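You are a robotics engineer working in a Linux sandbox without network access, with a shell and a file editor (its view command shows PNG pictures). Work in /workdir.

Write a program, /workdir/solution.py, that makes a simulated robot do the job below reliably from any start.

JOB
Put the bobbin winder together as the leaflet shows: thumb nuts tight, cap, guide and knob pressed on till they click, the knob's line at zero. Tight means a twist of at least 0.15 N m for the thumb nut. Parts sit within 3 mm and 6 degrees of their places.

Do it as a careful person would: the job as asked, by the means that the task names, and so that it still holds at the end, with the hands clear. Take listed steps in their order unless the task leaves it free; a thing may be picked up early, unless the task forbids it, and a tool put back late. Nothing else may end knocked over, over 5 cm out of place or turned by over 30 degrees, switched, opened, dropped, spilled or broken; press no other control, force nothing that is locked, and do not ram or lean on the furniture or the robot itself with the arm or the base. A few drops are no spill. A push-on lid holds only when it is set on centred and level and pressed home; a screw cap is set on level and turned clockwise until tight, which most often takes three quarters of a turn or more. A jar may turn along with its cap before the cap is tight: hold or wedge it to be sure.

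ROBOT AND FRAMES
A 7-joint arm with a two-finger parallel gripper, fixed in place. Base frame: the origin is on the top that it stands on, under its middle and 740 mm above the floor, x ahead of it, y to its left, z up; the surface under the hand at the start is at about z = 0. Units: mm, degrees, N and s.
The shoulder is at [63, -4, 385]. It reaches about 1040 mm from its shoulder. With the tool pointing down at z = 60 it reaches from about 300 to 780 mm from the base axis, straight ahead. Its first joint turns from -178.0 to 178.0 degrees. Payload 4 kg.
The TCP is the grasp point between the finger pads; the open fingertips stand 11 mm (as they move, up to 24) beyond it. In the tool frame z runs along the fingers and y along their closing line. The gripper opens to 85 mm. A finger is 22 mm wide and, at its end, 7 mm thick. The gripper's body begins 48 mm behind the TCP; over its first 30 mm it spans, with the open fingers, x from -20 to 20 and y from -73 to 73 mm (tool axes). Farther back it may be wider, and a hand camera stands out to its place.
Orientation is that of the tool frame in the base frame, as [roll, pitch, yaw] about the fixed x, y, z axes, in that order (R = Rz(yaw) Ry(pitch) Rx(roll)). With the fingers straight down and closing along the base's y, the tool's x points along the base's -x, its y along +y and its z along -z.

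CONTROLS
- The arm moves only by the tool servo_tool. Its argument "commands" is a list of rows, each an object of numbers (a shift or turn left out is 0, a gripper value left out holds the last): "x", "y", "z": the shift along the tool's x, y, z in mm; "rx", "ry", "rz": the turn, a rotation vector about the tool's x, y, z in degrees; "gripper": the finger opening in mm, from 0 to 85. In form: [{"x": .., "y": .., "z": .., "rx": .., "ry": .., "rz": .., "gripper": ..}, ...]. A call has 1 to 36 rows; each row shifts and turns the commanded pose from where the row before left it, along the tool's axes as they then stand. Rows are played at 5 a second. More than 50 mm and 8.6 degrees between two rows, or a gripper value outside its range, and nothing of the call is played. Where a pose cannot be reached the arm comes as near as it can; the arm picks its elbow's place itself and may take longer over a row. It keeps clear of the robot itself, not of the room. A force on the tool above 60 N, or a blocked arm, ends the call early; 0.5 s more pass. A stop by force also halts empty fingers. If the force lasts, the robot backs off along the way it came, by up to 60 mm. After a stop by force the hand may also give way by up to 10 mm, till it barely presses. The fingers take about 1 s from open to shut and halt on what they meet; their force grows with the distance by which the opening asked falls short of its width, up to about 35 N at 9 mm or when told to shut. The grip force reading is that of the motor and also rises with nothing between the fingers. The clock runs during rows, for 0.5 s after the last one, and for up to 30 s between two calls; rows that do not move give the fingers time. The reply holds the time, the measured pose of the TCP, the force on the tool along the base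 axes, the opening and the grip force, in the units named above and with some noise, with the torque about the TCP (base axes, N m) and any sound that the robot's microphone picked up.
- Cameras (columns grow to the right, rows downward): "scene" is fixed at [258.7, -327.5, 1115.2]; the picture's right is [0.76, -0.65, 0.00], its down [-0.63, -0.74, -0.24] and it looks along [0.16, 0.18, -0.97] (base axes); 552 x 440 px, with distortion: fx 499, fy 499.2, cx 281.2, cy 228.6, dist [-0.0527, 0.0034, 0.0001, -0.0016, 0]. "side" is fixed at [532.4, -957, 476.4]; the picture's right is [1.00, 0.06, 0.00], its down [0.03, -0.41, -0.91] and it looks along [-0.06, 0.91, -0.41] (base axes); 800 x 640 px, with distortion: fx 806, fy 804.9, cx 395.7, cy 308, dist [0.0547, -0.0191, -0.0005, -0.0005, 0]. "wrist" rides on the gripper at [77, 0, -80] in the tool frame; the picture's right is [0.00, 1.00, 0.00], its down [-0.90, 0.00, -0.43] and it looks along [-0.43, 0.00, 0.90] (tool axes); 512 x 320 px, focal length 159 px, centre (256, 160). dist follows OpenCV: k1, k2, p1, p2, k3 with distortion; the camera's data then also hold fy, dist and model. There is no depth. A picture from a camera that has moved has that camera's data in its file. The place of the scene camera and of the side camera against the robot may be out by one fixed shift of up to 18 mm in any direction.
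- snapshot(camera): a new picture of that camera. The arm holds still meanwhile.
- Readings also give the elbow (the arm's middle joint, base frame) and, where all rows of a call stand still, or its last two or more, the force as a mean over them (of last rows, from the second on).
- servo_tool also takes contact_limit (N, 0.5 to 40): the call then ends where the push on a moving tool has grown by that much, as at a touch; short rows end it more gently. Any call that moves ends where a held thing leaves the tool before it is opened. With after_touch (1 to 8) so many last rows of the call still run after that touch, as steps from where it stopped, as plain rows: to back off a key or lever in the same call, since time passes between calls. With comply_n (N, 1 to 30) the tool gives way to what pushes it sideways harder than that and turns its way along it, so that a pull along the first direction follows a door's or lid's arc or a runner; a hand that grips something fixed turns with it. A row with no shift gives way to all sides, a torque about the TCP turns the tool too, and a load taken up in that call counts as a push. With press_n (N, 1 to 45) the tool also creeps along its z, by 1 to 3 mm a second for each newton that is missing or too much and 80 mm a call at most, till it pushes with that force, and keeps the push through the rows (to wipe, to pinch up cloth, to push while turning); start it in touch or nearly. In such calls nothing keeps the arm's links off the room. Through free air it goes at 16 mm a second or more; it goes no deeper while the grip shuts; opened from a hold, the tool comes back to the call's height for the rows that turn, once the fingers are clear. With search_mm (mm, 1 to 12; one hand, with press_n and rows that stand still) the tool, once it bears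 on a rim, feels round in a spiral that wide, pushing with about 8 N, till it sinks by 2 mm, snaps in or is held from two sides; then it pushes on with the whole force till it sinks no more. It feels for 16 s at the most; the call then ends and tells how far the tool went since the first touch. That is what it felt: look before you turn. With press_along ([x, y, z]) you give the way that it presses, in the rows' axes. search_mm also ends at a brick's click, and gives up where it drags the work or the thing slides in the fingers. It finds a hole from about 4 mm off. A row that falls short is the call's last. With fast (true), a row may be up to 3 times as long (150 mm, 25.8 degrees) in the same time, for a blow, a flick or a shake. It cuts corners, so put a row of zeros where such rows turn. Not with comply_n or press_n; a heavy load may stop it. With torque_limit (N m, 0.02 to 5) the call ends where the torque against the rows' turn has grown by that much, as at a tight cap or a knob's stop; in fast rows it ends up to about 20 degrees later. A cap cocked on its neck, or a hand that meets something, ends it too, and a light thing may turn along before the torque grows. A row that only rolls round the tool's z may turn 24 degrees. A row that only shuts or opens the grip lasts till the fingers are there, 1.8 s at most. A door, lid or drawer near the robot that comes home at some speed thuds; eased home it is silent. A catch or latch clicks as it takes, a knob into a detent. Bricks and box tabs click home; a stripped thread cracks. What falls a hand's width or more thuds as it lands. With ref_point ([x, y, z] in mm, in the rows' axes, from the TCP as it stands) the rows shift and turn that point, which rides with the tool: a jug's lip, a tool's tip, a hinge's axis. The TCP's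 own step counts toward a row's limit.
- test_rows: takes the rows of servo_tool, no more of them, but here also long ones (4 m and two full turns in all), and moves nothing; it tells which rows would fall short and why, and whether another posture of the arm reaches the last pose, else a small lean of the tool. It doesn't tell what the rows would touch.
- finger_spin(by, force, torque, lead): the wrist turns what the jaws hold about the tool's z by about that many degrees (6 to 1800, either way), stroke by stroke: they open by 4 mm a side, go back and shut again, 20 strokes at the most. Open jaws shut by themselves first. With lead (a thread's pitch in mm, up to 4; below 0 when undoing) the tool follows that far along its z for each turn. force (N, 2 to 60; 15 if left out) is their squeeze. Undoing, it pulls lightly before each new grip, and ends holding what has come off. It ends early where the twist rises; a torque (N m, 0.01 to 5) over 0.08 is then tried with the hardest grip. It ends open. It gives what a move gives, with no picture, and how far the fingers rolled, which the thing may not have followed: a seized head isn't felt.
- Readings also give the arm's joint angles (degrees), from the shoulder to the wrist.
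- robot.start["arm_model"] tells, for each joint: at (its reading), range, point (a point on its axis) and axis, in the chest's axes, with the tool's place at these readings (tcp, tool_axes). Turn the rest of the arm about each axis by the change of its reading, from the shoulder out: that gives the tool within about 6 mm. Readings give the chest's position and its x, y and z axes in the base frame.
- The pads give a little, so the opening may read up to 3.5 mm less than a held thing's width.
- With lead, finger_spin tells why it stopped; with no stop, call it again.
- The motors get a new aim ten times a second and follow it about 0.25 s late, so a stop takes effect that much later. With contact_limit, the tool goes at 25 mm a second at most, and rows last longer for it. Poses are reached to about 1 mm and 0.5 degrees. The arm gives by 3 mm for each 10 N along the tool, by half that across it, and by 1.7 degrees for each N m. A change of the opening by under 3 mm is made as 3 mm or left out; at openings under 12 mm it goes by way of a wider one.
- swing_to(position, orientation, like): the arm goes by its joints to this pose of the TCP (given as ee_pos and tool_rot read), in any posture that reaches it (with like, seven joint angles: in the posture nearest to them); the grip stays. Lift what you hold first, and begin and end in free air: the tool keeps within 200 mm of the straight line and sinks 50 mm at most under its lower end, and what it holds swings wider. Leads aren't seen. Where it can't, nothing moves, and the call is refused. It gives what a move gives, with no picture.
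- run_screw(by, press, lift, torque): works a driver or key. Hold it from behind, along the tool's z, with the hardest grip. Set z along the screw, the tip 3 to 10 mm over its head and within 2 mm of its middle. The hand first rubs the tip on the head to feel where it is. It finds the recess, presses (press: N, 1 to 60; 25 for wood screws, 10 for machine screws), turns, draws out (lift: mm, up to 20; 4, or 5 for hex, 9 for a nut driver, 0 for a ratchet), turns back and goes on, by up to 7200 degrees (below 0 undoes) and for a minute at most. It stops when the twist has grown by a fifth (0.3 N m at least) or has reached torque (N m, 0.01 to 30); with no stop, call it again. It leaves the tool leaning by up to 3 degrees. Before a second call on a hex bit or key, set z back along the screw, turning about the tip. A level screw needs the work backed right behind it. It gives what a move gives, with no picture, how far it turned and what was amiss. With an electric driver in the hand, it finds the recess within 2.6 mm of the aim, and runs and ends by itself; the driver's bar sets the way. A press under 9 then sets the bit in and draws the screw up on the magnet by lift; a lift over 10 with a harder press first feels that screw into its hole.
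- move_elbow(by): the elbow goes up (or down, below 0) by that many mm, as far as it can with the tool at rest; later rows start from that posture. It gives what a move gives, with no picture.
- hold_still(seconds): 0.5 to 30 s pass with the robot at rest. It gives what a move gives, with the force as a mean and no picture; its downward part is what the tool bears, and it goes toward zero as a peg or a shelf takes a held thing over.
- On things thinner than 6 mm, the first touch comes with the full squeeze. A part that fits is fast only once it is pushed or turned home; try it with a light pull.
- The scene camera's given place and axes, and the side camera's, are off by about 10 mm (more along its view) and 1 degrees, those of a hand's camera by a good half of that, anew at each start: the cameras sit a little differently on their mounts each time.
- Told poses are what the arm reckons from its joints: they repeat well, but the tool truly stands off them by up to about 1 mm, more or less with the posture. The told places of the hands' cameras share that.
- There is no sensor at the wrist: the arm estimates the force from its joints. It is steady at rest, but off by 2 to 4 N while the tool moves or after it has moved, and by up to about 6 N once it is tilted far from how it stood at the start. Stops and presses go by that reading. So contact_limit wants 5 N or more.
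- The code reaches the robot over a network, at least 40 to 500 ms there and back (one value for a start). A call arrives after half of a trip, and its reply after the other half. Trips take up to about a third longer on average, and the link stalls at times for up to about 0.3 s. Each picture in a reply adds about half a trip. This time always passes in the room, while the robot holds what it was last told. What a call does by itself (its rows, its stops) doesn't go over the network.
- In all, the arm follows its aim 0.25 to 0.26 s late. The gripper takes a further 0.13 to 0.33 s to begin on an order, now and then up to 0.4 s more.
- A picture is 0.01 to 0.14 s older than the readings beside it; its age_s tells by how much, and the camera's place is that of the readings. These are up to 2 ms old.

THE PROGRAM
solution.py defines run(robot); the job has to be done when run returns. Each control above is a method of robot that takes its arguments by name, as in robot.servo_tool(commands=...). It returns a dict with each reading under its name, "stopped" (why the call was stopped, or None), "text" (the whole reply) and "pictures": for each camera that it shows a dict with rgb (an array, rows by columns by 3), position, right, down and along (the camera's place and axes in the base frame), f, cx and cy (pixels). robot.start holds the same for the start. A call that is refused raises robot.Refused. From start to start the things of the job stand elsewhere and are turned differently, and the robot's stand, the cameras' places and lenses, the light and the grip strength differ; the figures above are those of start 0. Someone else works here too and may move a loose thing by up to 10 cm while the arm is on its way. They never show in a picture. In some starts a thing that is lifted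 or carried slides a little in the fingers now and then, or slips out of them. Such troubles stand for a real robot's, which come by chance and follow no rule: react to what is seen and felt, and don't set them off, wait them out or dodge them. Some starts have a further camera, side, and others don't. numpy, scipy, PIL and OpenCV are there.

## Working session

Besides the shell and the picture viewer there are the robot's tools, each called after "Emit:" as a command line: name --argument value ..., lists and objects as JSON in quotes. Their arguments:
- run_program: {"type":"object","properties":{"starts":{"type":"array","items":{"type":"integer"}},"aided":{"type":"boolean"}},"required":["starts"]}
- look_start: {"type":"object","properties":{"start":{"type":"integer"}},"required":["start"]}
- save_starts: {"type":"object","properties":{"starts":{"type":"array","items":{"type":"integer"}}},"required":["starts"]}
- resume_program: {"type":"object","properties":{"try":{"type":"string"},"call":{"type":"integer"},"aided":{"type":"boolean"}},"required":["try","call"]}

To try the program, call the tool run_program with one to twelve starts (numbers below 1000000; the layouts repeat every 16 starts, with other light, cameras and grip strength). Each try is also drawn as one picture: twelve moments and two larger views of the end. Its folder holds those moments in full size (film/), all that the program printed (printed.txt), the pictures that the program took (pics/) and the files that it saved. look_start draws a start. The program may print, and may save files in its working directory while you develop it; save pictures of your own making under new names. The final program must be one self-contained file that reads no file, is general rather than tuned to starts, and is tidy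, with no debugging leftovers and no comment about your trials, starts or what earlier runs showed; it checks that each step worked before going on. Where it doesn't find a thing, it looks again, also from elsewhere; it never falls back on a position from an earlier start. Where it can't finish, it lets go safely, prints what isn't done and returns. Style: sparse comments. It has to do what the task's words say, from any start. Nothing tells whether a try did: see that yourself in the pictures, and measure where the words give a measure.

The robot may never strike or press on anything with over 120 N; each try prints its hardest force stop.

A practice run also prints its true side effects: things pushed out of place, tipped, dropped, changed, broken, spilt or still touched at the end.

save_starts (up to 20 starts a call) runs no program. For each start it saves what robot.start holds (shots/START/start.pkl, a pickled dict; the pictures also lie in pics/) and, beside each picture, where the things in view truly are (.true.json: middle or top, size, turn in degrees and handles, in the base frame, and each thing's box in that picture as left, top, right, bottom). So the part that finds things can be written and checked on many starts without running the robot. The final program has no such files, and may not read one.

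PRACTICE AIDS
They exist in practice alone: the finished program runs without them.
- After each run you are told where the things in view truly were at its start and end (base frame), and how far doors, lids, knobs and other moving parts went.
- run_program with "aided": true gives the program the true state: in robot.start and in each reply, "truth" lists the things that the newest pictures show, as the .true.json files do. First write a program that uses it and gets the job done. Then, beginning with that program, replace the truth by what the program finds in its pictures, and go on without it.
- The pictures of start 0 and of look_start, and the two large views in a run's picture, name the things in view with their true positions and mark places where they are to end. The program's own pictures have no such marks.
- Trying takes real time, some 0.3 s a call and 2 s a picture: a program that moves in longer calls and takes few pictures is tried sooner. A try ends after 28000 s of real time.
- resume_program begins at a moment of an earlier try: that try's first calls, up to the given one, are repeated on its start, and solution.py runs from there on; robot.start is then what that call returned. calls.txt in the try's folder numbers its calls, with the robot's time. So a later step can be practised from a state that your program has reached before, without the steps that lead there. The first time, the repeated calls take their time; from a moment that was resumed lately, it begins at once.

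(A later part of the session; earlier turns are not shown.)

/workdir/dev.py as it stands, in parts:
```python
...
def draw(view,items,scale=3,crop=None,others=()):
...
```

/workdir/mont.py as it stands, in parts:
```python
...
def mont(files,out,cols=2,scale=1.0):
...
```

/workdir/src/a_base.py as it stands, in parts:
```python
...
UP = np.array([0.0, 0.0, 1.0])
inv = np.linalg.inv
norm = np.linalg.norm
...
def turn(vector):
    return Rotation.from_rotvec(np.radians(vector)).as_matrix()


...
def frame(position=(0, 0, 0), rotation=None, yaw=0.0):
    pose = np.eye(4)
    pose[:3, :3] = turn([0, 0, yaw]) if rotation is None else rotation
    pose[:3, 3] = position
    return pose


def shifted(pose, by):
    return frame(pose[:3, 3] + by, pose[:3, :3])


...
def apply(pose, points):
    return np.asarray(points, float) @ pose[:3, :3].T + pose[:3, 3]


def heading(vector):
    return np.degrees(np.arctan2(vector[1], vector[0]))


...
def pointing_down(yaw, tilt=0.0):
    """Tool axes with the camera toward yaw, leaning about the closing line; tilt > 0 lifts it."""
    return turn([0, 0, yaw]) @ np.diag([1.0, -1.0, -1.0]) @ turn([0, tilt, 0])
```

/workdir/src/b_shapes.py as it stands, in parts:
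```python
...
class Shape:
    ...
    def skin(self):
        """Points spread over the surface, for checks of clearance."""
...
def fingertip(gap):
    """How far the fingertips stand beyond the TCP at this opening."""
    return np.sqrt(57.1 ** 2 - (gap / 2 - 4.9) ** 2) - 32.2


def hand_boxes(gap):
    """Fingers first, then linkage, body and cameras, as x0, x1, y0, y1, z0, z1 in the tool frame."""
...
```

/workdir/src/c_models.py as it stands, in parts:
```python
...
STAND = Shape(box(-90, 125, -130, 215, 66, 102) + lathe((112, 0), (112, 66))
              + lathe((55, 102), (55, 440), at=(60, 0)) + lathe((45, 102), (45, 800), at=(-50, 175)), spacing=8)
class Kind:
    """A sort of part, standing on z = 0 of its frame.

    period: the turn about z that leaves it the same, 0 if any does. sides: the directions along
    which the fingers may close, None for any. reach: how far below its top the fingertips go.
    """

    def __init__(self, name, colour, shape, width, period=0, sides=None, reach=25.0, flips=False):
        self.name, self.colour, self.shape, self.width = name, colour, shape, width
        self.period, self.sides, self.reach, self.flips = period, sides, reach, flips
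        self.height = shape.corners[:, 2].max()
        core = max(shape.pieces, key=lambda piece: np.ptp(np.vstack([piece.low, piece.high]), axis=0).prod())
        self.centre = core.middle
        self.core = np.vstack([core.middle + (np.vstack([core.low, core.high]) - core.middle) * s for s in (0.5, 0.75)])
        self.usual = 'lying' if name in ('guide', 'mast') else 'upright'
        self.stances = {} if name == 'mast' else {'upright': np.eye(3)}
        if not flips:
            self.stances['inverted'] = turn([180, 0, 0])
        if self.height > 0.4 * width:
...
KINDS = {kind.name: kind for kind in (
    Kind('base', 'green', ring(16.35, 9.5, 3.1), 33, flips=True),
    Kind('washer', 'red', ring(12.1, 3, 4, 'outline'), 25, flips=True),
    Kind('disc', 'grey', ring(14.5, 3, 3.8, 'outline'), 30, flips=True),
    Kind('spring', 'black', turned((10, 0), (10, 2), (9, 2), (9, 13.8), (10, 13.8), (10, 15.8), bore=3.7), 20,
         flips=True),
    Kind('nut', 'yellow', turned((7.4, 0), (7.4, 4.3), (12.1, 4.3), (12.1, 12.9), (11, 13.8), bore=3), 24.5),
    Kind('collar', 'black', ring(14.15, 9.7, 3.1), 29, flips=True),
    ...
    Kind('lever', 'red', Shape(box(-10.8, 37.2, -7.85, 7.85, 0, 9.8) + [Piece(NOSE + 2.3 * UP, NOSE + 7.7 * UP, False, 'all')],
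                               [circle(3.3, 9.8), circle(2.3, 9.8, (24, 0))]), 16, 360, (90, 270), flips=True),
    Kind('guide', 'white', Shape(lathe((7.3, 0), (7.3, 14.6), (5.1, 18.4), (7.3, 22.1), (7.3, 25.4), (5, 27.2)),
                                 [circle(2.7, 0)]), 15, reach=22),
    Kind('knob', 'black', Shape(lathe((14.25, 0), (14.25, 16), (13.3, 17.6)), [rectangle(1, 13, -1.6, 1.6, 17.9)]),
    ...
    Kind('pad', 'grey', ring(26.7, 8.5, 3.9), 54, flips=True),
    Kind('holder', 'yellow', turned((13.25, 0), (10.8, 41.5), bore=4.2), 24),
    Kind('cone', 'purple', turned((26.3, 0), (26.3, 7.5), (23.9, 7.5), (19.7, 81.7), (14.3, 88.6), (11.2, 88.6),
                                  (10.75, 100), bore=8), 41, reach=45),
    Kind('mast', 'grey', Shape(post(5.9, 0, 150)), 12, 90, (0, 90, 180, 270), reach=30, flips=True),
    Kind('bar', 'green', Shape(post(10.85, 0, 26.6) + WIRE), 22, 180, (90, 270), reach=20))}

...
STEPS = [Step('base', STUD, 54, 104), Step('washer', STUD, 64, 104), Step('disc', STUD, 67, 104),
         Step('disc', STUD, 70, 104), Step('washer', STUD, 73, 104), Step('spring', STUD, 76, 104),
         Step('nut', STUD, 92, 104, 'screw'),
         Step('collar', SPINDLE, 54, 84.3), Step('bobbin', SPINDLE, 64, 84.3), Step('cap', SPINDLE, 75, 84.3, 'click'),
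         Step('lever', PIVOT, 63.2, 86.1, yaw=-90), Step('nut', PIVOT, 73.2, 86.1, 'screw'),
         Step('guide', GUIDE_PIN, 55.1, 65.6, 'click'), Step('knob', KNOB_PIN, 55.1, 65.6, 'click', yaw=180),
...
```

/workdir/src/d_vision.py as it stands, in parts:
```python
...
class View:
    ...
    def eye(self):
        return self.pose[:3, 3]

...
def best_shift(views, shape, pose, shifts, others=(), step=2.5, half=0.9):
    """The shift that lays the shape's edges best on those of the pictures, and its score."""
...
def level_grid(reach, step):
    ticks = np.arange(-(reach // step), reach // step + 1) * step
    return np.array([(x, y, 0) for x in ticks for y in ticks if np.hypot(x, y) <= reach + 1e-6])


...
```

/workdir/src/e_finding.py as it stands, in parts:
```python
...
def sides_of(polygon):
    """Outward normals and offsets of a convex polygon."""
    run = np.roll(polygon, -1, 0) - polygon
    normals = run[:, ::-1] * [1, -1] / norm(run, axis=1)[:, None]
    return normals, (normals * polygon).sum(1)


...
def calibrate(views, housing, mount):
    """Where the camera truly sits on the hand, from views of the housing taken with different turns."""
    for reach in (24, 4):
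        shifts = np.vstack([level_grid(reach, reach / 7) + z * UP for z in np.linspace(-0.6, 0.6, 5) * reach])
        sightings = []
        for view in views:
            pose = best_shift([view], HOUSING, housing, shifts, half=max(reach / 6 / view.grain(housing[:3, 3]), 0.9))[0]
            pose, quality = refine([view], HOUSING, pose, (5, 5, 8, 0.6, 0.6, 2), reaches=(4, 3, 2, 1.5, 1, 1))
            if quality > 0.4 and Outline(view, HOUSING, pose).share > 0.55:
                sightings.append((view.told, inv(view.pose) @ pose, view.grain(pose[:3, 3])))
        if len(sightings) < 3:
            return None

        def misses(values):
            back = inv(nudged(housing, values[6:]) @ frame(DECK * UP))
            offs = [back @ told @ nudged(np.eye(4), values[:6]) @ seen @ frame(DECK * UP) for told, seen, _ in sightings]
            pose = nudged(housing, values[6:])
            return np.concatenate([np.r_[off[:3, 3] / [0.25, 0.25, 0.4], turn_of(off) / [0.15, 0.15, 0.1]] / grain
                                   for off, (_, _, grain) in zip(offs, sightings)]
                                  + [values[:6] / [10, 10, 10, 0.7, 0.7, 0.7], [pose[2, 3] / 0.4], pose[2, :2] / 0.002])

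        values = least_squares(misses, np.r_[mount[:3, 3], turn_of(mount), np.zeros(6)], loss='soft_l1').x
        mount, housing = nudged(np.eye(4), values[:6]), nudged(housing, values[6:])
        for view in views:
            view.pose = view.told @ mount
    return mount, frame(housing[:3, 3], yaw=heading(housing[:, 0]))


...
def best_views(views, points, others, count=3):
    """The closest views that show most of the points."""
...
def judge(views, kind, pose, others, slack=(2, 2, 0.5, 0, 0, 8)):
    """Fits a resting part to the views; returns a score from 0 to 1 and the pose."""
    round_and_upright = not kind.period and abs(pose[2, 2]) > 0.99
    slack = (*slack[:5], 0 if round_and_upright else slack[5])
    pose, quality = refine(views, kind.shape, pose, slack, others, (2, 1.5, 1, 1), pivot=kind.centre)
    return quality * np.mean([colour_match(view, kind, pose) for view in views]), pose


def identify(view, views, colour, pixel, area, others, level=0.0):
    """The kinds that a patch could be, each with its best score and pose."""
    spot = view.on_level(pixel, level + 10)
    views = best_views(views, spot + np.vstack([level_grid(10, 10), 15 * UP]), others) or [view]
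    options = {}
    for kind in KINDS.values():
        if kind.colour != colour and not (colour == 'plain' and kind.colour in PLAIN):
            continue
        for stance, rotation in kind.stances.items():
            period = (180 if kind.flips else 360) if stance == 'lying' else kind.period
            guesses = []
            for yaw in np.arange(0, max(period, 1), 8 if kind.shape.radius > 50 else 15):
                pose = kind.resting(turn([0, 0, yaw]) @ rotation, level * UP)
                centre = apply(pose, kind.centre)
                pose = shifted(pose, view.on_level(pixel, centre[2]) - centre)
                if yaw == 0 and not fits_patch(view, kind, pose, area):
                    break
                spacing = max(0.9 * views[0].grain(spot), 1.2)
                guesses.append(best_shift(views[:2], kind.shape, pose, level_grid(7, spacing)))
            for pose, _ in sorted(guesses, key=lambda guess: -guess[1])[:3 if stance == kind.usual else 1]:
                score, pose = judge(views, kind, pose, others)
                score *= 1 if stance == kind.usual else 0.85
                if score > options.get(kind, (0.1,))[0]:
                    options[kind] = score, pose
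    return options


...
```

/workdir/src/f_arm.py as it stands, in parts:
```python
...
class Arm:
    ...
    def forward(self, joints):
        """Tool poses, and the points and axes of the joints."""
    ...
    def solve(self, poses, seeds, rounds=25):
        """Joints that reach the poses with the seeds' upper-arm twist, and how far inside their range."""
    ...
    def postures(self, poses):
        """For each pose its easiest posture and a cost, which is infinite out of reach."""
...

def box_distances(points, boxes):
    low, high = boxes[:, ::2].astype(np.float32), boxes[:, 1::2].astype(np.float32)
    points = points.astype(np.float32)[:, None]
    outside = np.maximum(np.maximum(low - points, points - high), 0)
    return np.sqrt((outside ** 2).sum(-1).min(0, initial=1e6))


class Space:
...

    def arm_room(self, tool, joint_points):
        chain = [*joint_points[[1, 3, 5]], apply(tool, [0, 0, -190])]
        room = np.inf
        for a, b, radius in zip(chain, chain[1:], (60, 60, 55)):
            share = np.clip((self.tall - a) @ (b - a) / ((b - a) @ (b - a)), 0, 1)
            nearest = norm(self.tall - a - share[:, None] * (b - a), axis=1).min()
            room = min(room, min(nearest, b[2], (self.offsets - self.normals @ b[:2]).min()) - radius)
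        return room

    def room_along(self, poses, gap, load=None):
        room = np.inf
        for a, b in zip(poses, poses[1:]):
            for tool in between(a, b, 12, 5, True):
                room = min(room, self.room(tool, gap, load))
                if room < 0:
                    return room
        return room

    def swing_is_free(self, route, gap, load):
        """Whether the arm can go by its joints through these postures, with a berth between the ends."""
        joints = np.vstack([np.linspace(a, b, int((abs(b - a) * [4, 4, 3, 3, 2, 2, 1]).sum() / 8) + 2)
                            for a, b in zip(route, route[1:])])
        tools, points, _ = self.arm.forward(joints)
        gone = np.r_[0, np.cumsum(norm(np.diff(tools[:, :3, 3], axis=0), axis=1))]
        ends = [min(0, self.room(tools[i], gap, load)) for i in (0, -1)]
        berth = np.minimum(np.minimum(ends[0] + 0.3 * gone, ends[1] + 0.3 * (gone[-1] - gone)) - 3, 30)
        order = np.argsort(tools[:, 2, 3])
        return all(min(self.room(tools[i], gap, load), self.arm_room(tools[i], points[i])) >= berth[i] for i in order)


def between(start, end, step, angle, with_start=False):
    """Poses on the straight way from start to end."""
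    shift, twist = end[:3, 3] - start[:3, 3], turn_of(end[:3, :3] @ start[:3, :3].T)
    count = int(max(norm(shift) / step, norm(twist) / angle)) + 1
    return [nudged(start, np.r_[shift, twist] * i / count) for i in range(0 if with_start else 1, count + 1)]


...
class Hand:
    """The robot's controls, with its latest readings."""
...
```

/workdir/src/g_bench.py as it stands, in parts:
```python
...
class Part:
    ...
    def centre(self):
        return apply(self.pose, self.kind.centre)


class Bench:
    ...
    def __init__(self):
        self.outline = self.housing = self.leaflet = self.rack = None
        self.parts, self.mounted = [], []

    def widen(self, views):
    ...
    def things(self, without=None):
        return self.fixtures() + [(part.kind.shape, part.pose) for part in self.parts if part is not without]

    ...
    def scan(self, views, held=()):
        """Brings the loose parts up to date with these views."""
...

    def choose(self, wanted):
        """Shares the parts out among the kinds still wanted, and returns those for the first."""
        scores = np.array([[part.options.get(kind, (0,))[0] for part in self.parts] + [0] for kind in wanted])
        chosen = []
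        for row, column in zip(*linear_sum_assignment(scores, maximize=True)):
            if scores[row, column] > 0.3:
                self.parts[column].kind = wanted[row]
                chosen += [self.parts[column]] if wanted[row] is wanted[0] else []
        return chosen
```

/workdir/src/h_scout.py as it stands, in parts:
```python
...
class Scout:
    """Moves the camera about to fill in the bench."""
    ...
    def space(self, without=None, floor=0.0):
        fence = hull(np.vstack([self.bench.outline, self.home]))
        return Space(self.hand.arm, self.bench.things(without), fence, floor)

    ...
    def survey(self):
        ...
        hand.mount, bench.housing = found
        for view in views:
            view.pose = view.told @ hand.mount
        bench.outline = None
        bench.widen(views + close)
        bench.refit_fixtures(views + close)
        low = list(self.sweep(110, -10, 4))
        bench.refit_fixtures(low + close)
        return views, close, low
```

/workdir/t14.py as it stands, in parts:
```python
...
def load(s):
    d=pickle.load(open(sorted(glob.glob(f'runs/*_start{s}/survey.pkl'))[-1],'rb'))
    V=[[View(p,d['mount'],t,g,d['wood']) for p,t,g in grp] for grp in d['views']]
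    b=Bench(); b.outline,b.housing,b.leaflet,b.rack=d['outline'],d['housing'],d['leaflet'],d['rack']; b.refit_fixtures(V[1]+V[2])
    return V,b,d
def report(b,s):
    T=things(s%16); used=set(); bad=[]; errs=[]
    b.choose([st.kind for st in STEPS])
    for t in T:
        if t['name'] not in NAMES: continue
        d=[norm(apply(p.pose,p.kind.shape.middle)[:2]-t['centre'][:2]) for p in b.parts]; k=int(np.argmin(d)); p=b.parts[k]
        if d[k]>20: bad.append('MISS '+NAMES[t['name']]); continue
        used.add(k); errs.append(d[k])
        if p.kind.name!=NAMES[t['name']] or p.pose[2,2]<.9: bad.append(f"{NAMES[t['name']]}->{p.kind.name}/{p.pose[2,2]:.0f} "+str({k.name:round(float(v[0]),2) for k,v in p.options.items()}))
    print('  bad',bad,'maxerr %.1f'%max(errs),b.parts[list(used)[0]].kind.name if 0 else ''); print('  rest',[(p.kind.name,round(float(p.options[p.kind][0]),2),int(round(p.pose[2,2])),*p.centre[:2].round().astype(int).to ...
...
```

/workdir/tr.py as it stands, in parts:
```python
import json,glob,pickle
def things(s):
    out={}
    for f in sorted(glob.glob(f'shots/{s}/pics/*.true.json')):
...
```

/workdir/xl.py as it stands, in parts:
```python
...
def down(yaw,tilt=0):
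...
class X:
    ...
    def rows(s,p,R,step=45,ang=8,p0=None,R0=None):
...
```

```bash
cd /workdir; python - <<'E'
s=open('src/c_models.py').read()
s=s.replace('''    which the fingers may close, None for any. reach: how far below its top the fingertips go.
    """

    def __init__(self, name, colour, shape, width, period=0, sides=None, reach=25.0, flips=False):
        self.name, self.colour, self.shape, self.width = name, colour, shape, width
        self.period, self.sides, self.reach, self.flips = period, sides, reach, flips
''','''    which the camera may stand in a grasp. tips: how far above its foot the fingertips go.
    """

    def __init__(self, name, colour, shape, width, period=0, sides=range(0, 360, 15), tips=1.5, flips=False):
        self.name, self.colour, self.shape, self.width = name, colour, shape, width
        self.period, self.sides, self.tips, self.flips = period, sides, tips, flips
''')
s=s.replace("which the camera may stand","which the camera may stand").replace("sides: the directions along\n","sides: the directions in\n")
s=s.replace("'outline'), 25, flips=True)","'outline'), 25, tips=-2, flips=True)").replace("'outline'), 30, flips=True)","'outline'), 30, tips=-2, flips=True)")
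s=s.replace("bore=3), 24.5)","bore=3), 24.5, tips=3)")
s=s.replace("         25, flips=True),","         25, tips=0.5, flips=True),")
s=s.replace("16, 360, (90, 270), flips=True)","16, 360, (0, 180), flips=True)")
s=s.replace("15, reach=22)","15, tips=2)")
s=s.replace("bore=4.2), 24)","bore=4.2), 24, tips=18)")
s=s.replace("41, reach=45)","43, tips=50)")
s=s.replace("reach=30, flips=True)","tips=118, flips=True)")
s=s.replace("22, 180, (90, 270), reach=20)","22, 180, (0, 180), tips=4)")
open('src/c_models.py','w').write(s)

s=open('src/e_finding.py').read()
s=s.replace("def identify(view, views, colour, pixel, area, others, level=0.0):","def identify(view, views, kinds, colour, pixel, area, others, level=0.0):")
s=s.replace("    for kind in KINDS.values():\n        if kind.colour != colour","    for kind in kinds:\n        if kind.colour != colour")
open('src/e_finding.py','w').write(s)

s=open('src/g_bench.py').read()
s=s.replace('''        self.parts, self.mounted = [], []
''','''        self.parts, self.mounted, self.steps = [], [], list(STEPS)
''')
s=s.replace('''        for view in views:
            screens = self''','''        wanted = [step.kind for step in self.steps]
        racked = [part.kind for part in self.parts if part.racked]
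        kinds = [kind for kind in KINDS.values() if wanted.count(kind) > racked.count(kind)]
        for view in views:
            screens = self''')
s=s.replace("identify(view, views, colour,","identify(view, views, kinds, colour,")
s=s.replace('''    def choose(self, wanted):
        """Shares the parts out among the kinds still wanted, and returns those for the first."""
''','''    def review(self, part, views):
        """Judges a part anew from closer views, and forgets it if it is not there."""
        others = self.things(part)
        for kind, (_, pose) in list(part.options.items()):
            pose = best_shift(views, kind.shape, pose, level_grid(6, 1), others)[0]
            part.options[kind] = judge(views, kind, pose, others, (2, 2, 0.5, 0, 0, 8))
        print('   review', {k.name: round(float(v[0]), 2) for k, v in part.options.items()}, part.centre.round(1))  #DBG
        if max(score for score, _ in part.options.values()) < 0.2:
            self.parts.remove(part)

    def choose(self):
        """Shares the parts out among the steps still to do, and returns those that suit the first."""
        wanted = [step.kind for step in self.steps]
''')
s=s.replace("scores[row, column] > 0.3","scores[row, column] >= 0.2")
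open('src/g_bench.py','w').write(s)
s=open('t14.py').read()
s=s.replace("b.choose([st.kind for st in STEPS])","b.choose()")
open('t14.py','w').write(s)
s=open('src/h_scout.py').read()
s=s.replace('''        return views, close, low
''','''        bench.scan(low + close)
''')
open('src/h_scout.py','w').write(s)
E
cat > src/i_grasps.py <<'E'
# ---------------------------------------------------------------- planning grasps

TILTS = (0, 10, 20, -10, 30, -20, 40, -30, 50, -40, 60)
BACK_OFF = 75.0


def backed(tool, distance):
    return tool @ frame([0, 0, -distance])


def tip_corners(rotation, gap):
    """The corners of a fingertip about the TCP, the lower one first."""
    corners = np.array([[-11, 0, fingertip(gap)], [11, 0, fingertip(gap)]]) @ rotation.T
    return corners[np.argsort(corners[:, 2], kind='stable')]


def upright_grasp(kind, tilt, inverted=False):
    """The tool's pose about a part that stands on the origin, with the camera toward +x."""
    rotation = pointing_down(0, tilt)
    low = tip_corners(rotation, kind.width)[0]
    slant, rise = np.radians(max(abs(tilt), 0.01)), 0.75 * min(kind.height - kind.tips, 16)
    ahead = min(rise / np.tan(slant), 22 / np.cos(slant) - rise * np.tan(slant))
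    offset = (ahead - rise * np.tan(slant)) / 2 * (1 if tilt >= 0 else -1)
    return frame(np.array([-offset, 0, kind.tips]) - low, rotation)


def lying_grasp(kind, tilt):
    """A grasp for both standing and lying, where the part lies on the side that its fingers point to."""
    rotation = pointing_down(0, tilt)
    low, high = tip_corners(rotation, kind.width)
    reach = min(kind.width / 2 - 1.5, 8) * np.sign(tilt)
    return frame([reach - high[0], 0, kind.tips - low[2]], rotation)


class Move:
    """A pose of the tool at a part, with the way there and back and what it all costs."""

    def __init__(self, tool, part_pose, tilt, side):
        self.tool, self.hold, self.tilt, self.side = tool, inv(tool) @ part_pose, tilt, side
        self.cost, self.joints, self.ways, self.checked = 0.0, None, [], False


class Planner:
    """Pairs a way to take a part with a way to set it down."""

    def __init__(self, scout, part):
        self.scout, self.arm, self.part, self.kind = scout, scout.hand.arm, part, part.kind
        self.spaces = scout.space(), scout.space(part)
        self.opening = min(self.kind.width + (24 if self.kind.name in ('cone', 'mast') else 15), 85)

    def picks(self):
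        kind, pose, moves = self.kind, self.part.pose, []
        if pose[2, 2] > 0.7:
            for tilt, side in itertools.product(TILTS, kind.sides):
                turned_pose = pose @ frame(yaw=side)
                grasp = shifted(upright_grasp(kind, tilt), self.grip_point(side))
                moves.append(Move(turned_pose @ grasp, pose if kind.period else turned_pose, tilt, side))
        elif pose[2, 2] > -0.7:
            for tilt in (45, -45, 35, -35, 55, -55):
                side = heading(-pose[2, :2] * np.sign(tilt))
                turned_pose = pose @ frame(yaw=side)
                moves.append(Move(turned_pose @ lying_grasp(kind, tilt), pose if kind.period else turned_pose, tilt, side))
        lift = 32 if kind.name == 'mast' and self.part.racked else 10 if self.part.racked else 5
        for move in moves:
            lifted = shifted(move.tool, lift * UP)
            move.ways = [([backed(move.tool, BACK_OFF), move.tool], self.opening, 0),
                         ([move.tool, lifted, backed(lifted, BACK_OFF)], kind.width, 1)]
        return self.priced(moves)

    def grip_point(self, side):
        return turn([0, 0, -side]) @ (self.kind.centre * [1, 1, 0])

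    def places(self, hold, seat, rise, tilt):
        """Ways to lower the part, so held, from this far above its seat."""
        moves = []
        for side in range(0, 360, self.kind.period or 15):
            pose = seat @ frame(yaw=side)
            tool = pose @ inv(hold)
            tool = shifted(tool, max(0, seat[2, 3] + 0.5 - tool[2, 3] - tip_corners(tool[:3, :3], self.kind.width)[0, 2]) * UP)
            move = Move(tool, tool @ hold, tilt, side)
            move.ways = [([shifted(tool, rise * UP), tool], self.kind.width, 1),
                         ([tool, backed(tool, BACK_OFF)], self.kind.width + 11, 1)]
            moves.append(move)
        return self.priced(moves)

    def priced(self, moves):
        """The moves that the arm can make from end to end, cheapest first."""
        if not moves:
            return []
        joints, costs = self.arm.postures([move.tool for move in moves])
        for ends in ([move.ways[0][0][0] for move in moves], [move.ways[1][0][-1] for move in moves])[::-1]:
            found, spare = self.arm.solve(np.array(ends), joints)
            costs[(spare < 2) | (abs(found - joints).max(1) > 50)] = np.inf
        for move, start, cost in zip(moves, found, costs):
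            move.joints, move.cost = start, cost + 0.012 * abs(move.tilt) + 0.008 * max(-move.tilt, 0)
        return sorted((move for move in moves if np.isfinite(move.cost)), key=lambda move: move.cost)

    def cheapest(self, moves):
        """The cheapest move, now with a charge for tight clearance; None if none is free."""
        while moves:
            move = min(moves, key=lambda move: move.cost)
            if move.checked:
                return move if np.isfinite(move.cost) else None
            move.checked = True
            room = min(self.spaces[which].room_along(poses, gap) for poses, gap, which in move.ways)
            start = move.ways[0][0][0]
            wide = self.spaces[1].arm_room(start, self.arm.forward(move.joints[None])[1][0])
            wide = min(wide, self.spaces[1].room(start, move.ways[0][1]) + 5)
            move.cost += np.inf if min(room, wide) < 0 else max(0, 1 - room / 5) + max(0, 1 - wide / 30)
        return None

    def pair(self, seat, rise, tilts):
        """The best pick and place with one grasp, or None."""
        groups = {}
        for move in self.picks():
            if move.tilt in tilts:
                groups.setdefault((move.tilt, move.side * bool(self.kind.period)), []).append(move)
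        best, least = None, np.inf
        for moves in groups.values():
            pick = self.cheapest(moves) if moves[0].cost < least else None
            place = pick and pick.cost < least and self.cheapest(self.places(pick.hold, seat, rise, pick.tilt))
            if place and pick.cost + place.cost < least:
                best, least = (pick, place), pick.cost + place.cost
        return best
E
cat > t17.py <<'E'
from t14 import *
class R:
    class Refused(Exception): pass
for s in map(int,sys.argv[1:]):
    R.start=pickle.load(open(f'shots/{s}/start.pkl','rb'))
    V,b,d=load(s); b.scan(V[2]+V[1]); hand=Hand(R); sc=Scout(hand,b); out=[]; t=time.time()
    while b.steps:
        st=b.steps[0]; c=b.choose()
        if not c: out.append(st.kind.name+':MISSING'); b.steps.pop(0); continue
        p=c[0]; pl=Planner(sc,p); r=pl.pair(b.housing@st.seat,st.entry-st.seat[2,3]+25,(0,) if st.fit=='screw' else range(-60,61))
        if r: out.append(f"{st.kind.name}:{r[0].tilt}({r[0].cost+r[1].cost:.1f})")
        else:
            pk=pl.cheapest(pl.picks()); pc=[t for t in TILTS if pl.cheapest(pl.places(inv(upright_grasp(st.kind,t)),b.housing@st.seat,st.entry-st.seat[2,3]+25,t))]
            out.append(f"{st.kind.name}:NONE[pick {pk and pk.tilt} place {pc}]")
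        b.parts.remove(p); b.mounted.append((st.kind,st.seat)); b.steps.pop(0)
    print(s,round(time.time()-t),' '.join(out))
E
(python t17.py 0 1 2 3 4 5 > /tmp/o1 2>&1 &) ; python t17.py 6 7 10 13 15 > /tmp/o2 2>&1; sleep 25; cat /tmp/o1 /tmp/o2
```

```text
Still running in the background as job /tmp/bash_jobs.1000/95d95991618e (pid 2956).
```

```bash
cat /tmp/o1 /tmp/o2; top -bn1 | head -12
```

```text
top - 00:10:59 up  1:07,  0 users,  load average: 2.41, 2.03, 1.49
Tasks: 84 total, 3 running, 81 sleep, 0 d-sleep, 0 stopped, 0 zombie
%Cpu(s):100.0 us,  0.0 sy,  0.0 ni,  0.0 id,  0.0 wa,  0.0 hi,  0.0 si,  0.0 st 
MiB Mem :   3984.7 total,   2707.0 free,   1122.9 used,    376.6 buff/cache     
MiB Swap:      0.0 total,      0.0 free,      0.0 used.   2861.8 avail Mem 

  PID USER      PR  NI    VIRT    RES    SHR S  %CPU  %MEM     TIME+ COMMAND
 2962 agent     20   0  904996 437404  55824 R  99.2  10.7   9:52.46 python3.13
 2963 agent     20   0  912696 445828  55628 R  99.2  10.9   9:51.56 python3.13
  440 root      20   0   29796  24184   5648 S   5.0   0.6   0:18.18 python3.13
    1 root      10 -10   65688  13664  10072 S   0.0   0.3   0:14.64 process_a+
    2 root      20   0       0      0      0 S   0.0   0.0   0:00.00 kthreadd
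```

```bash
cd /workdir; pkill -f t17.py; sleep 1; cat /tmp/o1 /tmp/o2; cat > t18.py <<'E'
from t14 import *
import cProfile,pstats
class R:
    class Refused(Exception): pass
s=0
R.start=pickle.load(open(f'shots/{s}/start.pkl','rb'))
V,b,d=load(s); b.scan(V[2]+V[1]); hand=Hand(R); sc=Scout(hand,b)
st=b.steps[0]; p=b.choose()[0]; t=time.time(); pl=Planner(sc,p); print(time.time()-t,len(pl.spaces[0].points),len(pl.spaces[0].tall),len(pl.spaces[0].normals)); M=pl.picks(); print(time.time()-t,len(M))
for m in M[:6]:
    t=time.time(); print(m.tilt,m.side,m.cost,[pl.spaces[w].room_along(ps,g) for ps,g,w in m.ways],time.time()-t)
for m in pl.places(M[0].hold,b.housing@st.seat,75,0)[:6]:
    t=time.time(); print(m.tilt,m.side,m.cost,[pl.spaces[w].room_along(ps,g) for ps,g,w in m.ways],time.time()-t)
E
timeout 100 python t18.py
```

```text
0.021740198135375977 28780 9160 33
0.11928677558898926 124
-30 15 0.6000240409962867 [np.float64(-0.20163822174072266), np.float64(-0.20163822174072266)] 0.053231000900268555
30 240 0.6004942278697115 [np.float64(6.195899963378906), np.float64(6.224668601073677)] 0.1157081127166748
-30 0 0.6033058564807415 [np.float64(-5.978826522827148), np.float64(-8.0)] 0.04670214653015137
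-30 30 0.6045819688800443 [np.float64(6.202653884887695), np.float64(6.224668601073681)] 0.11053848266601562
30 225 0.6081796109339282 [np.float64(6.175043106079102), np.float64(6.224668601073681)] 0.11942434310913086
30 150 0.6086190343759965 [np.float64(4.279641151428223), np.float64(4.279641151428223)] 0.10144376754760742
0 45 0.00016846903746002434 [np.float64(0.2069920301437378), np.float64(1.455399751663208)] 0.10056948661804199
0 60 0.0009948343044082143 [np.float64(0.24502348899841309), np.float64(1.4558672904968262)] 0.10586190223693848
0 30 0.003349216022376927 [np.float64(0.20007753372192383), np.float64(1.5359749794006348)] 0.10199689865112305
0 75 0.005921909908127199 [np.float64(0.20398545265197754), np.float64(1.4388775825500488)] 0.09761905670166016
0 15 0.01094167457422264 [np.float64(0.31890833377838135), np.float64(1.4385790824890137)] 0.09623861312866211
0 90 0.015621847440677688 [np.float64(0.21070504188537598), np.float64(1.4847114086151123)] 0.09724974632263184
```

```bash
cd /workdir; python - <<'E'
s=open('src/f_arm.py').read()
i=s.index('def box_distances'); j=s.index('    def arm_room')
s=s[:i]+'''def box_distances(points, boxes, most=45):
    """How far each box is from the nearest point, up to most; points are given as three rows."""
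    low, high = boxes[:, ::2].astype(np.float32), boxes[:, 1::2].astype(np.float32)
    near = ((points > low.min(0)[:, None] - most) & (points < high.max(0)[:, None] + most)).all(0)
    squares = 0
    for row, a, b in zip(points[:, near], low.T[..., None], high.T[..., None]):
        squares = squares + (row - np.clip(row, a, b)) ** 2
    return np.sqrt(squares.min(1, initial=most ** 2))


class Space:
    """What the hand and the arm have to keep clear of: things, a floor, and a fence round the bench."""
    MARGINS = np.array([1.5] * 4 + [4] * 4 + [6, 6, 8, 8, 8, 10])

    def __init__(self, arm, things, fence, floor=0.0):
        self.arm, self.floor = arm, floor
        self.normals, self.offsets = sides_of(fence)
        points = np.vstack([apply(pose, shape.skin()) for shape, pose in things])
        self.points = np.ascontiguousarray(points.T, np.float32)
        self.tall = points[(points[:, 2] > 90) & (norm((points - arm.foot)[:, :2], axis=1) > 60)][::2]

    def seen_from(self, pose):
        back = inv(pose).astype(np.float32)
        return back[:3, :3] @ self.points + back[:3, 3:]

    def room(self, tool, gap, load=None):
        """Distance to spare round the hand; load is a held shape with its pose in the tool's frame."""
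        boxes = hand_boxes(gap)
        # The very tips are meant to come close to whatever bears a part.
        boxes[:4, 5] -= [6, 6, 3, 3]
        ways = np.vstack([-UP, np.c_[self.normals, np.zeros(len(self.normals))]])
        turned_ways = (ways @ tool[:3, :3])[:, None]
        extents = np.maximum(boxes[:, ::2] * turned_ways, boxes[:, 1::2] * turned_ways).sum(-1)
        planes = (np.r_[-self.floor, self.offsets - 10] - ways @ tool[:3, 3])[:, None] - extents
        room = (np.minimum(box_distances(self.seen_from(tool), boxes), planes.min(0)) - self.MARGINS).min()
        if load is not None:
            shape, pose = load
            bounds = np.stack([shape.corners.min(0), shape.corners.max(0)], 1).reshape(1, 6)
            lowest = apply(tool @ pose, shape.corners)[:, 2].min()
            room = min(room, box_distances(self.seen_from(tool @ pose), bounds)[0] - 2, lowest - 2)
        return room

'''+s[j:]
i=s.index('    def room_along'); j=s.index('    def swing_is_free')
s=s[:i]+'''    def room_along(self, poses, gap, load=None):
        room, way = np.inf, [poses[0]]
        for pose in poses[1:]:
            way += between(way[-1], pose, 16, 8)
        for tool in sorted(way, key=lambda tool: tool[2, 3]):
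            room = min(room, self.room(tool, gap, load))
            if room < 0:
                break
        return room

'''+s[j:]
s=s.replace("def between(start, end, step, angle, with_start=False):","def between(start, end, step, angle):").replace("range(0 if with_start else 1, count + 1)","range(1, count + 1)")
s=s.replace("ends[1] + 0.3 * (gone[-1] - gone)) - 3, 30)","ends[1] + 0.3 * (gone[-1] - gone)) - 3, 28)")
open('src/f_arm.py','w').write(s)
s=open('src/i_grasps.py').read()
s=s.replace('''            room = min(self.spaces[which].room_along(poses, gap) for poses, gap, which in move.ways)
            start = move.ways[0][0][0]
            wide = self.spaces[1].arm_room(start, self.arm.forward(move.joints[None])[1][0])
            wide = min(wide, self.spaces[1].room(start, move.ways[0][1]) + 5)
            move.cost += np.inf if min(room, wide) < 0 else max(0, 1 - room / 5) + max(0, 1 - wide / 30)
''','''            move.cost += sum(itertools.takewhile(lambda _: True, self.charges(move)))
''')
s=s.replace('''            move.cost += sum(itertools.takewhile(lambda _: True, self.charges(move)))
        return None
''','''            move.cost += self.tightness(move)
        return None

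    def tightness(self, move):
        room = np.inf
        for poses, gap, which in move.ways:
            room = min(room, self.spaces[which].room_along(poses, gap))
            if room < 0:
                return np.inf
        start = move.ways[0][0][0]
        wide = self.spaces[1].arm_room(start, self.arm.forward(move.joints[None])[1][0])
        wide = min(wide, self.spaces[1].room(start, move.ways[0][1]) + 5)
        return np.inf if wide < 0 else max(0, 1 - room / 4) + max(0, 1 - wide / 30)
''')
open('src/i_grasps.py','w').write(s)
E
timeout 100 python t18.py; export OMP_NUM_THREADS=1; (timeout 400 python -u t17.py 0 1 2 3 4 5 > /tmp/o1 2>&1 &) ; timeout 400 python -u t17.py 6 7 10 13 15 > /tmp/o2 2>&1; sleep 25; cat /tmp/o1 /tmp/o2
```

```text
0.020083189010620117 3 4580 33
0.11118865013122559 124
-30 15 0.6000240409962867 [np.float64(-0.20163822174072266), np.float64(-0.20163822174072266)] 0.0025548934936523438
30 240 0.6004942278697115 [np.float64(6.602375030517578), np.float64(5.224668601073677)] 0.002948760986328125
-30 0 0.6033058564807415 [np.float64(-8.0), np.float64(-8.0)] 0.0008919239044189453
-30 30 0.6045819688800443 [np.float64(6.641608238220215), np.float64(5.224668601073681)] 0.0035943984985351562
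30 225 0.6081796109339282 [np.float64(6.646148681640625), np.float64(5.224668601073681)] 0.002980470657348633
30 150 0.6086190343759965 [np.float64(4.279624938964844), np.float64(4.279624938964844)] 0.003203153610229492
0 45 0.00016846903746002434 [np.float64(5.401073455810547), np.float64(6.634552001953125)] 0.004431009292602539
0 60 0.0009948343044082143 [np.float64(5.431766033172607), np.float64(6.639187812805176)] 0.004045724868774414
0 30 0.003349216022376927 [np.float64(5.495837211608887), np.float64(6.634577751159668)] 0.004000425338745117
0 75 0.005921909908127199 [np.float64(5.4014811515808105), np.float64(6.640353202819824)] 0.004206657409667969
0 15 0.01094167457422264 [np.float64(5.777455806732178), np.float64(6.822055816650391)] 0.0040209293365478516
0 90 0.015621847440677688 [np.float64(5.414151191711426), np.float64(6.708121299743652)] 0.004103660583496094
0 4 base:20(1.0) washer:-10(0.4) disc:-10(0.4) disc:20(0.8) washer:-10(0.4) spring:-20(1.1) nut:0(0.2) collar:10(0.3) bobbin:0(0.0) cap:0(0.1) lever:0(0.5) nut:0(1.1) guide:NONE[pick None place [0, 10, 20, -10, 30, -20, 40, -30, 50, -40]] knob:0(1.0) pad:30(1.3) holder:0(0.1) cone:-10(0.5) mast:0(0.0) bar:0(0.1)
1 4 base:10(0.7) washer:-10(0.4) disc:-10(0.5) disc:20(0.7) washer:10(0.6) spring:0(0.2) nut:0(0.0) collar:0(0.1) bobbin:0(0.0) cap:0(0.0) lever:20(0.7) nut:NONE[pick -20 place [0, 10, 20, -10, 30, -20, 40, -30, 50, -40, 60]] guide:NONE[pick None place [0, 10, 20, -10, 30, -20, 40, -30, 50, -40, 60]] knob:30(1.3) pad:10(1.0) holder:10(0.6) cone:-10(0.5) mast:0(0.1) bar:0(0.1)
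2 3 base:-20(0.8) washer:-10(0.4) disc:-10(0.5) disc:20(0.9) washer:10(0.6) spring:-10(0.4) nut:NONE[pick 30 place [0, 10, 20, -10, 30, -20, 40, -30, 50, -40, 60]] collar:0(0.0) bobbin:0(0.1) cap:0(0.0) lever:NONE[pick None place [0, 10, 20, -10, 30, -20, 40, -30, 50, -40, 60]] nut:0(0.0) guide:45(1.6) knob:-30(1.7) pad:-10(0.9) holder:-10(0.4) cone:-20(0.9) mast:0(0.1) bar:30(1.3)
3 4 base:10(0.8) washer:-10(0.4) disc:-10(0.4) disc:20(0.9) washer:-10(0.4) spring:0(0.3) nut:NONE[pick -30 place [0, 10, 20, -10, 30, -20, 40, -30, 50, -40, 60]] collar:10(0.3) bobbin:10(0.3) cap:0(0.0) lever:0(0.1) nut:0(0.0) guide:55(1.7) knob:30(1.1) pad:-10(0.8) holder:10(0.3) cone:0(0.3) mast:0(0.0) bar:20(1.0)
4 4 base:20(1.1) washer:-10(0.4) disc:-10(0.5) disc:20(0.9) washer:-10(0.5) spring:10(0.3) nut:0(0.1) collar:0(0.0) bobbin:0(0.0) cap:0(0.0) lever:0(0.1) nut:NONE[pick 40 place [0, 10, 20, -10, 30, -20, 40, -30, 50, -40, 60]] guide:45(1.5) knob:-30(2.0) pad:-10(0.8) holder:-20(0.8) cone:-10(0.6) mast:0(0.0) bar:NONE[pick None place [0, 10, 20, -10, 30, -20, 40, -30, 50, -40]]
5 3 base:-10(0.4) washer:-10(0.4) disc:-10(0.4) disc:20(0.7) washer:-10(0.4) spring:10(0.3) nut:0(0.0) collar:0(0.2) bobbin:0(0.3) cap:0(0.1) lever:0(0.4) nut:NONE[pick 30 place [0, 10, 20, -10, 30, -20, 40, -30, 50, -40, 60]] guide:NONE[pick None place [0, 10, 20, -10, 30, -20, 40, -30, 50, -40, 60]] knob:0(0.6) pad:10(1.1) holder:10(0.6) cone:-20(1.3) mast:0(0.0) bar:0(0.3)
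6 5 base:0(0.4) washer:-10(0.4) disc:-10(0.4) disc:20(0.7) washer:-10(0.4) spring:10(1.1) nut:NONE[pick 20 place [0, 10, 20, -10, 30, -20, 40, -30, 50, -40, 60]] collar:0(0.0) bobbin:0(0.1) cap:0(0.0) lever:0(0.0) nut:0(1.3) guide:NONE[pick None place [0, 10, 20, -10, 30, -20, 40, -30, 50, -40, 60]] knob:10(0.7) pad:10(1.0) holder:30(1.1) cone:10(0.6) mast:0(0.0) bar:NONE[pick None place [0, 10, 20, -10, 30, -20, 40, -30, 50, -40, 60]]
7 4 base:0(0.0) washer:0(0.0) disc:0(0.0) disc:20(0.6) washer:10(0.2) spring:0(0.0) nut:0(0.0) collar:10(0.6) bobbin:10(0.3) cap:-10(0.4) lever:NONE[pick None place [0, 10, 20, -10, 30, -20, 40, -30, -40]] nut:0(0.5) guide:NONE[pick None place [0, 10, 20, -10, 30, -20, 40, -30, -40]] knob:NONE[pick 60 place [0, 10, 20, -10, 30, -20, -30]] pad:10(0.7) holder:30(0.8) cone:0(0.2) mast:30(0.9) bar:20(1.0)
10 4 base:-20(0.9) washer:10(0.7) disc:10(0.7) disc:20(0.8) washer:10(0.6) spring:NONE[pick None place [0, 10, 20, -10, 30, -20, 40, -30, 50, -40, 60]] nut:NONE[pick 0 place [10, 20, -10, 30, -20, 40, -30, 50, -40, 60]] collar:-10(0.5) bobbin:-10(0.4) cap:-10(0.4) lever:-30(1.2) nut:0(0.8) guide:45(1.5) knob:50(3.4) pad:30(1.3) holder:-20(0.8) cone:-10(0.6) mast:0(0.0) bar:-10(0.5)
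13 4 base:-20(0.8) washer:-10(0.5) disc:10(0.6) disc:20(0.7) washer:10(0.6) spring:10(0.6) nut:NONE[pick 20 place [0, 10, 20, -10, 30, -20, 40, -30, 50, -40, 60]] collar:-10(0.4) bobbin:0(0.0) cap:0(0.0) lever:-10(1.1) nut:0(0.5) guide:NONE[pick None place [0, 10, 20, -10, 30, -20, 40, -30, 50, -40]] knob:-30(2.9) pad:10(1.0) holder:-10(1.7) cone:10(0.3) mast:0(0.0) bar:0(0.1)
15 6 base:-20(0.8) washer:-20(0.8) disc:-20(0.8) disc:20(0.9) washer:-20(0.8) spring:20(0.7) nut:NONE[pick 0 place [10, 20, -10, 30, -20, 40, -30, 50, -40, 60]] collar:-20(0.8) bobbin:20(0.8) cap:20(0.7) lever:10(0.5) nut:NONE[pick 20 place [0, 10, 20, -10, 30, -20, 40, -30, 50, -40, 60]] guide:NONE[pick None place [0, 10, 20, -10, 30, -20, 40, -30, 50, -40, 60]] knob:30(1.2) pad:-10(0.8) holder:20(1.1) cone:10(0.6) mast:0(0.0) bar:20(0.7)
```

```bash
cd /workdir; cat > t18.py <<'E'
from t14 import *
class R:
    class Refused(Exception): pass
s=10
R.start=pickle.load(open(f'shots/{s}/start.pkl','rb'))
V,b,d=load(s); b.scan(V[2]+V[1]); hand=Hand(R); sc=Scout(hand,b); b.steps=b.steps[5:]
p=b.choose()[0]; print(p.centre); pl=Planner(sc,p); M=pl.picks(); print(len(M))
for m in M:
    if m.tilt>=40: print(m.tilt,m.side,round(m.cost,1),[pl.spaces[w].room_along(ps,g).round(1).item() for ps,g,w in m.ways],pl.tightness(m),m.joints.round())
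vs=best_views(V[0]+V[1]+V[2],apply(p.pose,p.kind.core),[],6)
mont([draw(v,[(STAND,np.eye(4)),(p.kind.shape,p.pose)],1) for v in vs],'v/a.png',2,1.3)
E
timeout 100 python t18.py
```

```text
[133.89 -56.11   8.1 ]
82
40 180 0.8 [-8.0, -8.0] inf [  12.   57.   30.  128.  -23.   43. -142.]
40 165 0.8 [-8.0, -8.0] inf [   1.   57.   30.  126.  -25.   46. -144.]
40 105 0.8 [-8.0, -8.0] inf [-87.  59. -30. 126.  25.  43. 141.]
40 120 0.8 [-8.0, -8.0] inf [-76.  59. -30. 125.  27.  46. 143.]
40 150 0.8 [-8.0, -8.0] inf [ -10.   57.   30.  125.  -28.   48. -146.]
40 135 0.8 [-8.0, -8.0] inf [-65.  59. -30. 124.  29.  48. 145.]
40 90 0.8 [-8.0, -8.0] inf [-99.  59. -30. 129.  24.  39. 139.]
50 195 0.8 [-8.0, -8.0] inf [  25.   66.   30.  120.  -19.   52. -145.]
50 180 0.8 [-8.0, -8.0] inf [  13.   66.   30.  117.  -20.   56. -146.]
50 210 0.8 [-7.9, -7.9] inf [  38.   66.   30.  123.  -18.   48. -143.]
50 90 0.9 [-8.0, -8.0] inf [-100.   68.  -30.  118.   20.   52.  144.]
50 105 0.9 [-8.0, -8.0] inf [-88.  68. -30. 116.  22.  56. 146.]
50 75 0.9 [-8.0, -8.0] inf [-113.   68.  -30.  121.   20.   48.  142.]
50 165 0.9 [-8.0, -8.0] inf [   1.   66.   30.  115.  -22.   58. -148.]
50 120 0.9 [-8.0, -8.0] inf [-76.  68. -30. 114.  24.  59. 147.]
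50 225 0.9 [-6.0, -6.0] inf [  51.   66.   30.  127.  -18.   43. -141.]
50 60 0.9 [-8.0, -8.0] inf [-127.   68.  -30.  125.   20.   43.  140.]
40 195 0.9 [-8.0, -8.0] inf [  24.   57.   30.  130.  -22.   39. -140.]
50 135 0.9 [-8.0, -8.0] inf [-65.  68. -30. 113.  26.  61. 149.]
50 150 0.9 [-8.0, -8.0] inf [ -10.   66.   30.  114.  -25.   61. -149.]
50 45 0.9 [-8.0, -8.0] inf [-141.   69.  -30.  129.   22.   38.  137.]
60 225 0.9 [-6.0, -6.0] inf [  53.   75.   30.  116.  -17.   55. -145.]
60 60 1.0 [-8.0, -8.0] inf [-128.   77.  -30.  115.   18.   55.  144.]
60 75 1.0 [-8.0, -8.0] inf [-114.   77.  -30.  111.   18.   60.  146.]
60 210 1.0 [-8.0, -8.0] inf [  39.   75.   30.  112.  -17.   60. -146.]
60 240 1.0 [-6.0, -6.0] inf [  68.   76.   30.  120.  -18.   51. -143.]
60 45 1.0 [-8.0, -8.0] inf [-143.   78.  -30.  119.   19.   51.  142.]
60 90 1.0 [-8.0, -8.0] inf [-101.   76.  -30.  107.   19.   64.  147.]
60 255 1.0 [-8.0, -8.0] inf [  83.   77.   30.  124.  -21.   47. -140.]
60 195 1.0 [-8.0, -8.0] inf [  26.   74.   30.  109.  -18.   64. -148.]
50 240 1.0 [-6.0, -6.0] inf [  65.   67.   30.  131.  -20.   38. -138.]
60 105 1.0 [-8.0, -8.0] inf [-88.  76. -30. 105.  20.  68. 149.]
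60 180 1.0 [-8.0, -8.0] inf [  13.   74.   30.  106.  -19.   68. -149.]
60 270 1.0 [-10.0, -10.0] inf [ 100.   78.   30.  128.  -25.   43. -137.]
40 75 1.1 [-8.0, -8.0] inf [-111.   60.  -30.  132.   23.   35.  136.]
60 120 1.1 [-8.0, -8.0] inf [-76.  76. -30. 103.  22.  70. 150.]
60 165 1.1 [-8.0, -8.0] inf [   1.   75.   30.  104.  -21.   70. -150.]
60 135 1.1 [-8.0, -8.0] inf [-64.  76. -30. 102.  24.  73. 151.]
60 150 1.1 [-8.0, -8.0] inf [ -11.   75.   30.  104.  -23.   73. -151.]
40 210 1.1 [-4.0, -4.0] inf [ -9.  60. -30. 132.  47.  49. 144.]
60 30 1.1 [-8.0, -8.0] inf [-110.   77.   30.  124.  -46.   64. -141.]
60 15 1.2 [-10.0, -10.0] inf [-126.   78.   30.  128.  -48.   61. -137.]
60 285 1.2 [-10.0, -10.0] inf [ 67.  82. -30. 130.  51.  58. 132.]
60 0 1.4 [-10.0, -10.0] inf [-143.   80.   30.  131.  -50.   57. -132.]
60 345 1.4 [-10.0, -10.0] inf [146.  83. -30. 132.  41.  42. 127.]
50 255 1.4 [-10.0, -10.0] inf [ 33.  70. -30. 133.  53.  54. 136.]
60 300 1.4 [-10.0, -10.0] inf [ 85.  83. -30. 132.  52.  53. 127.]
50 30 1.5 [-10.0, -10.0] inf [-156.   70.  -30.  133.   26.   34.  133.]
60 330 1.6 [-10.0, -10.0] inf [126.  84. -30. 133.  47.  45. 124.]
60 315 1.6 [-10.0, -10.0] inf [105.  84. -30. 133.  51.  49. 124.]
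40 225 1.6 [-6.0, -6.0] inf [  3.  60. -30. 135.  52.  47. 140.]
40 60 1.8 [-8.0, -8.0] inf [-124.   60.  -30.  136.   25.   30.  132.]
50 270 2.1 [-10.0, -10.0] inf [ 49.  72. -30. 137.  57.  51. 130.]
50 15 2.4 [-10.0, -10.0] inf [-149.   65.    0.  138.  -27.   28. -167.]
40 240 2.6 [-10.0, -10.0] inf [ 17.  61. -30. 139.  58.  46. 135.]
```

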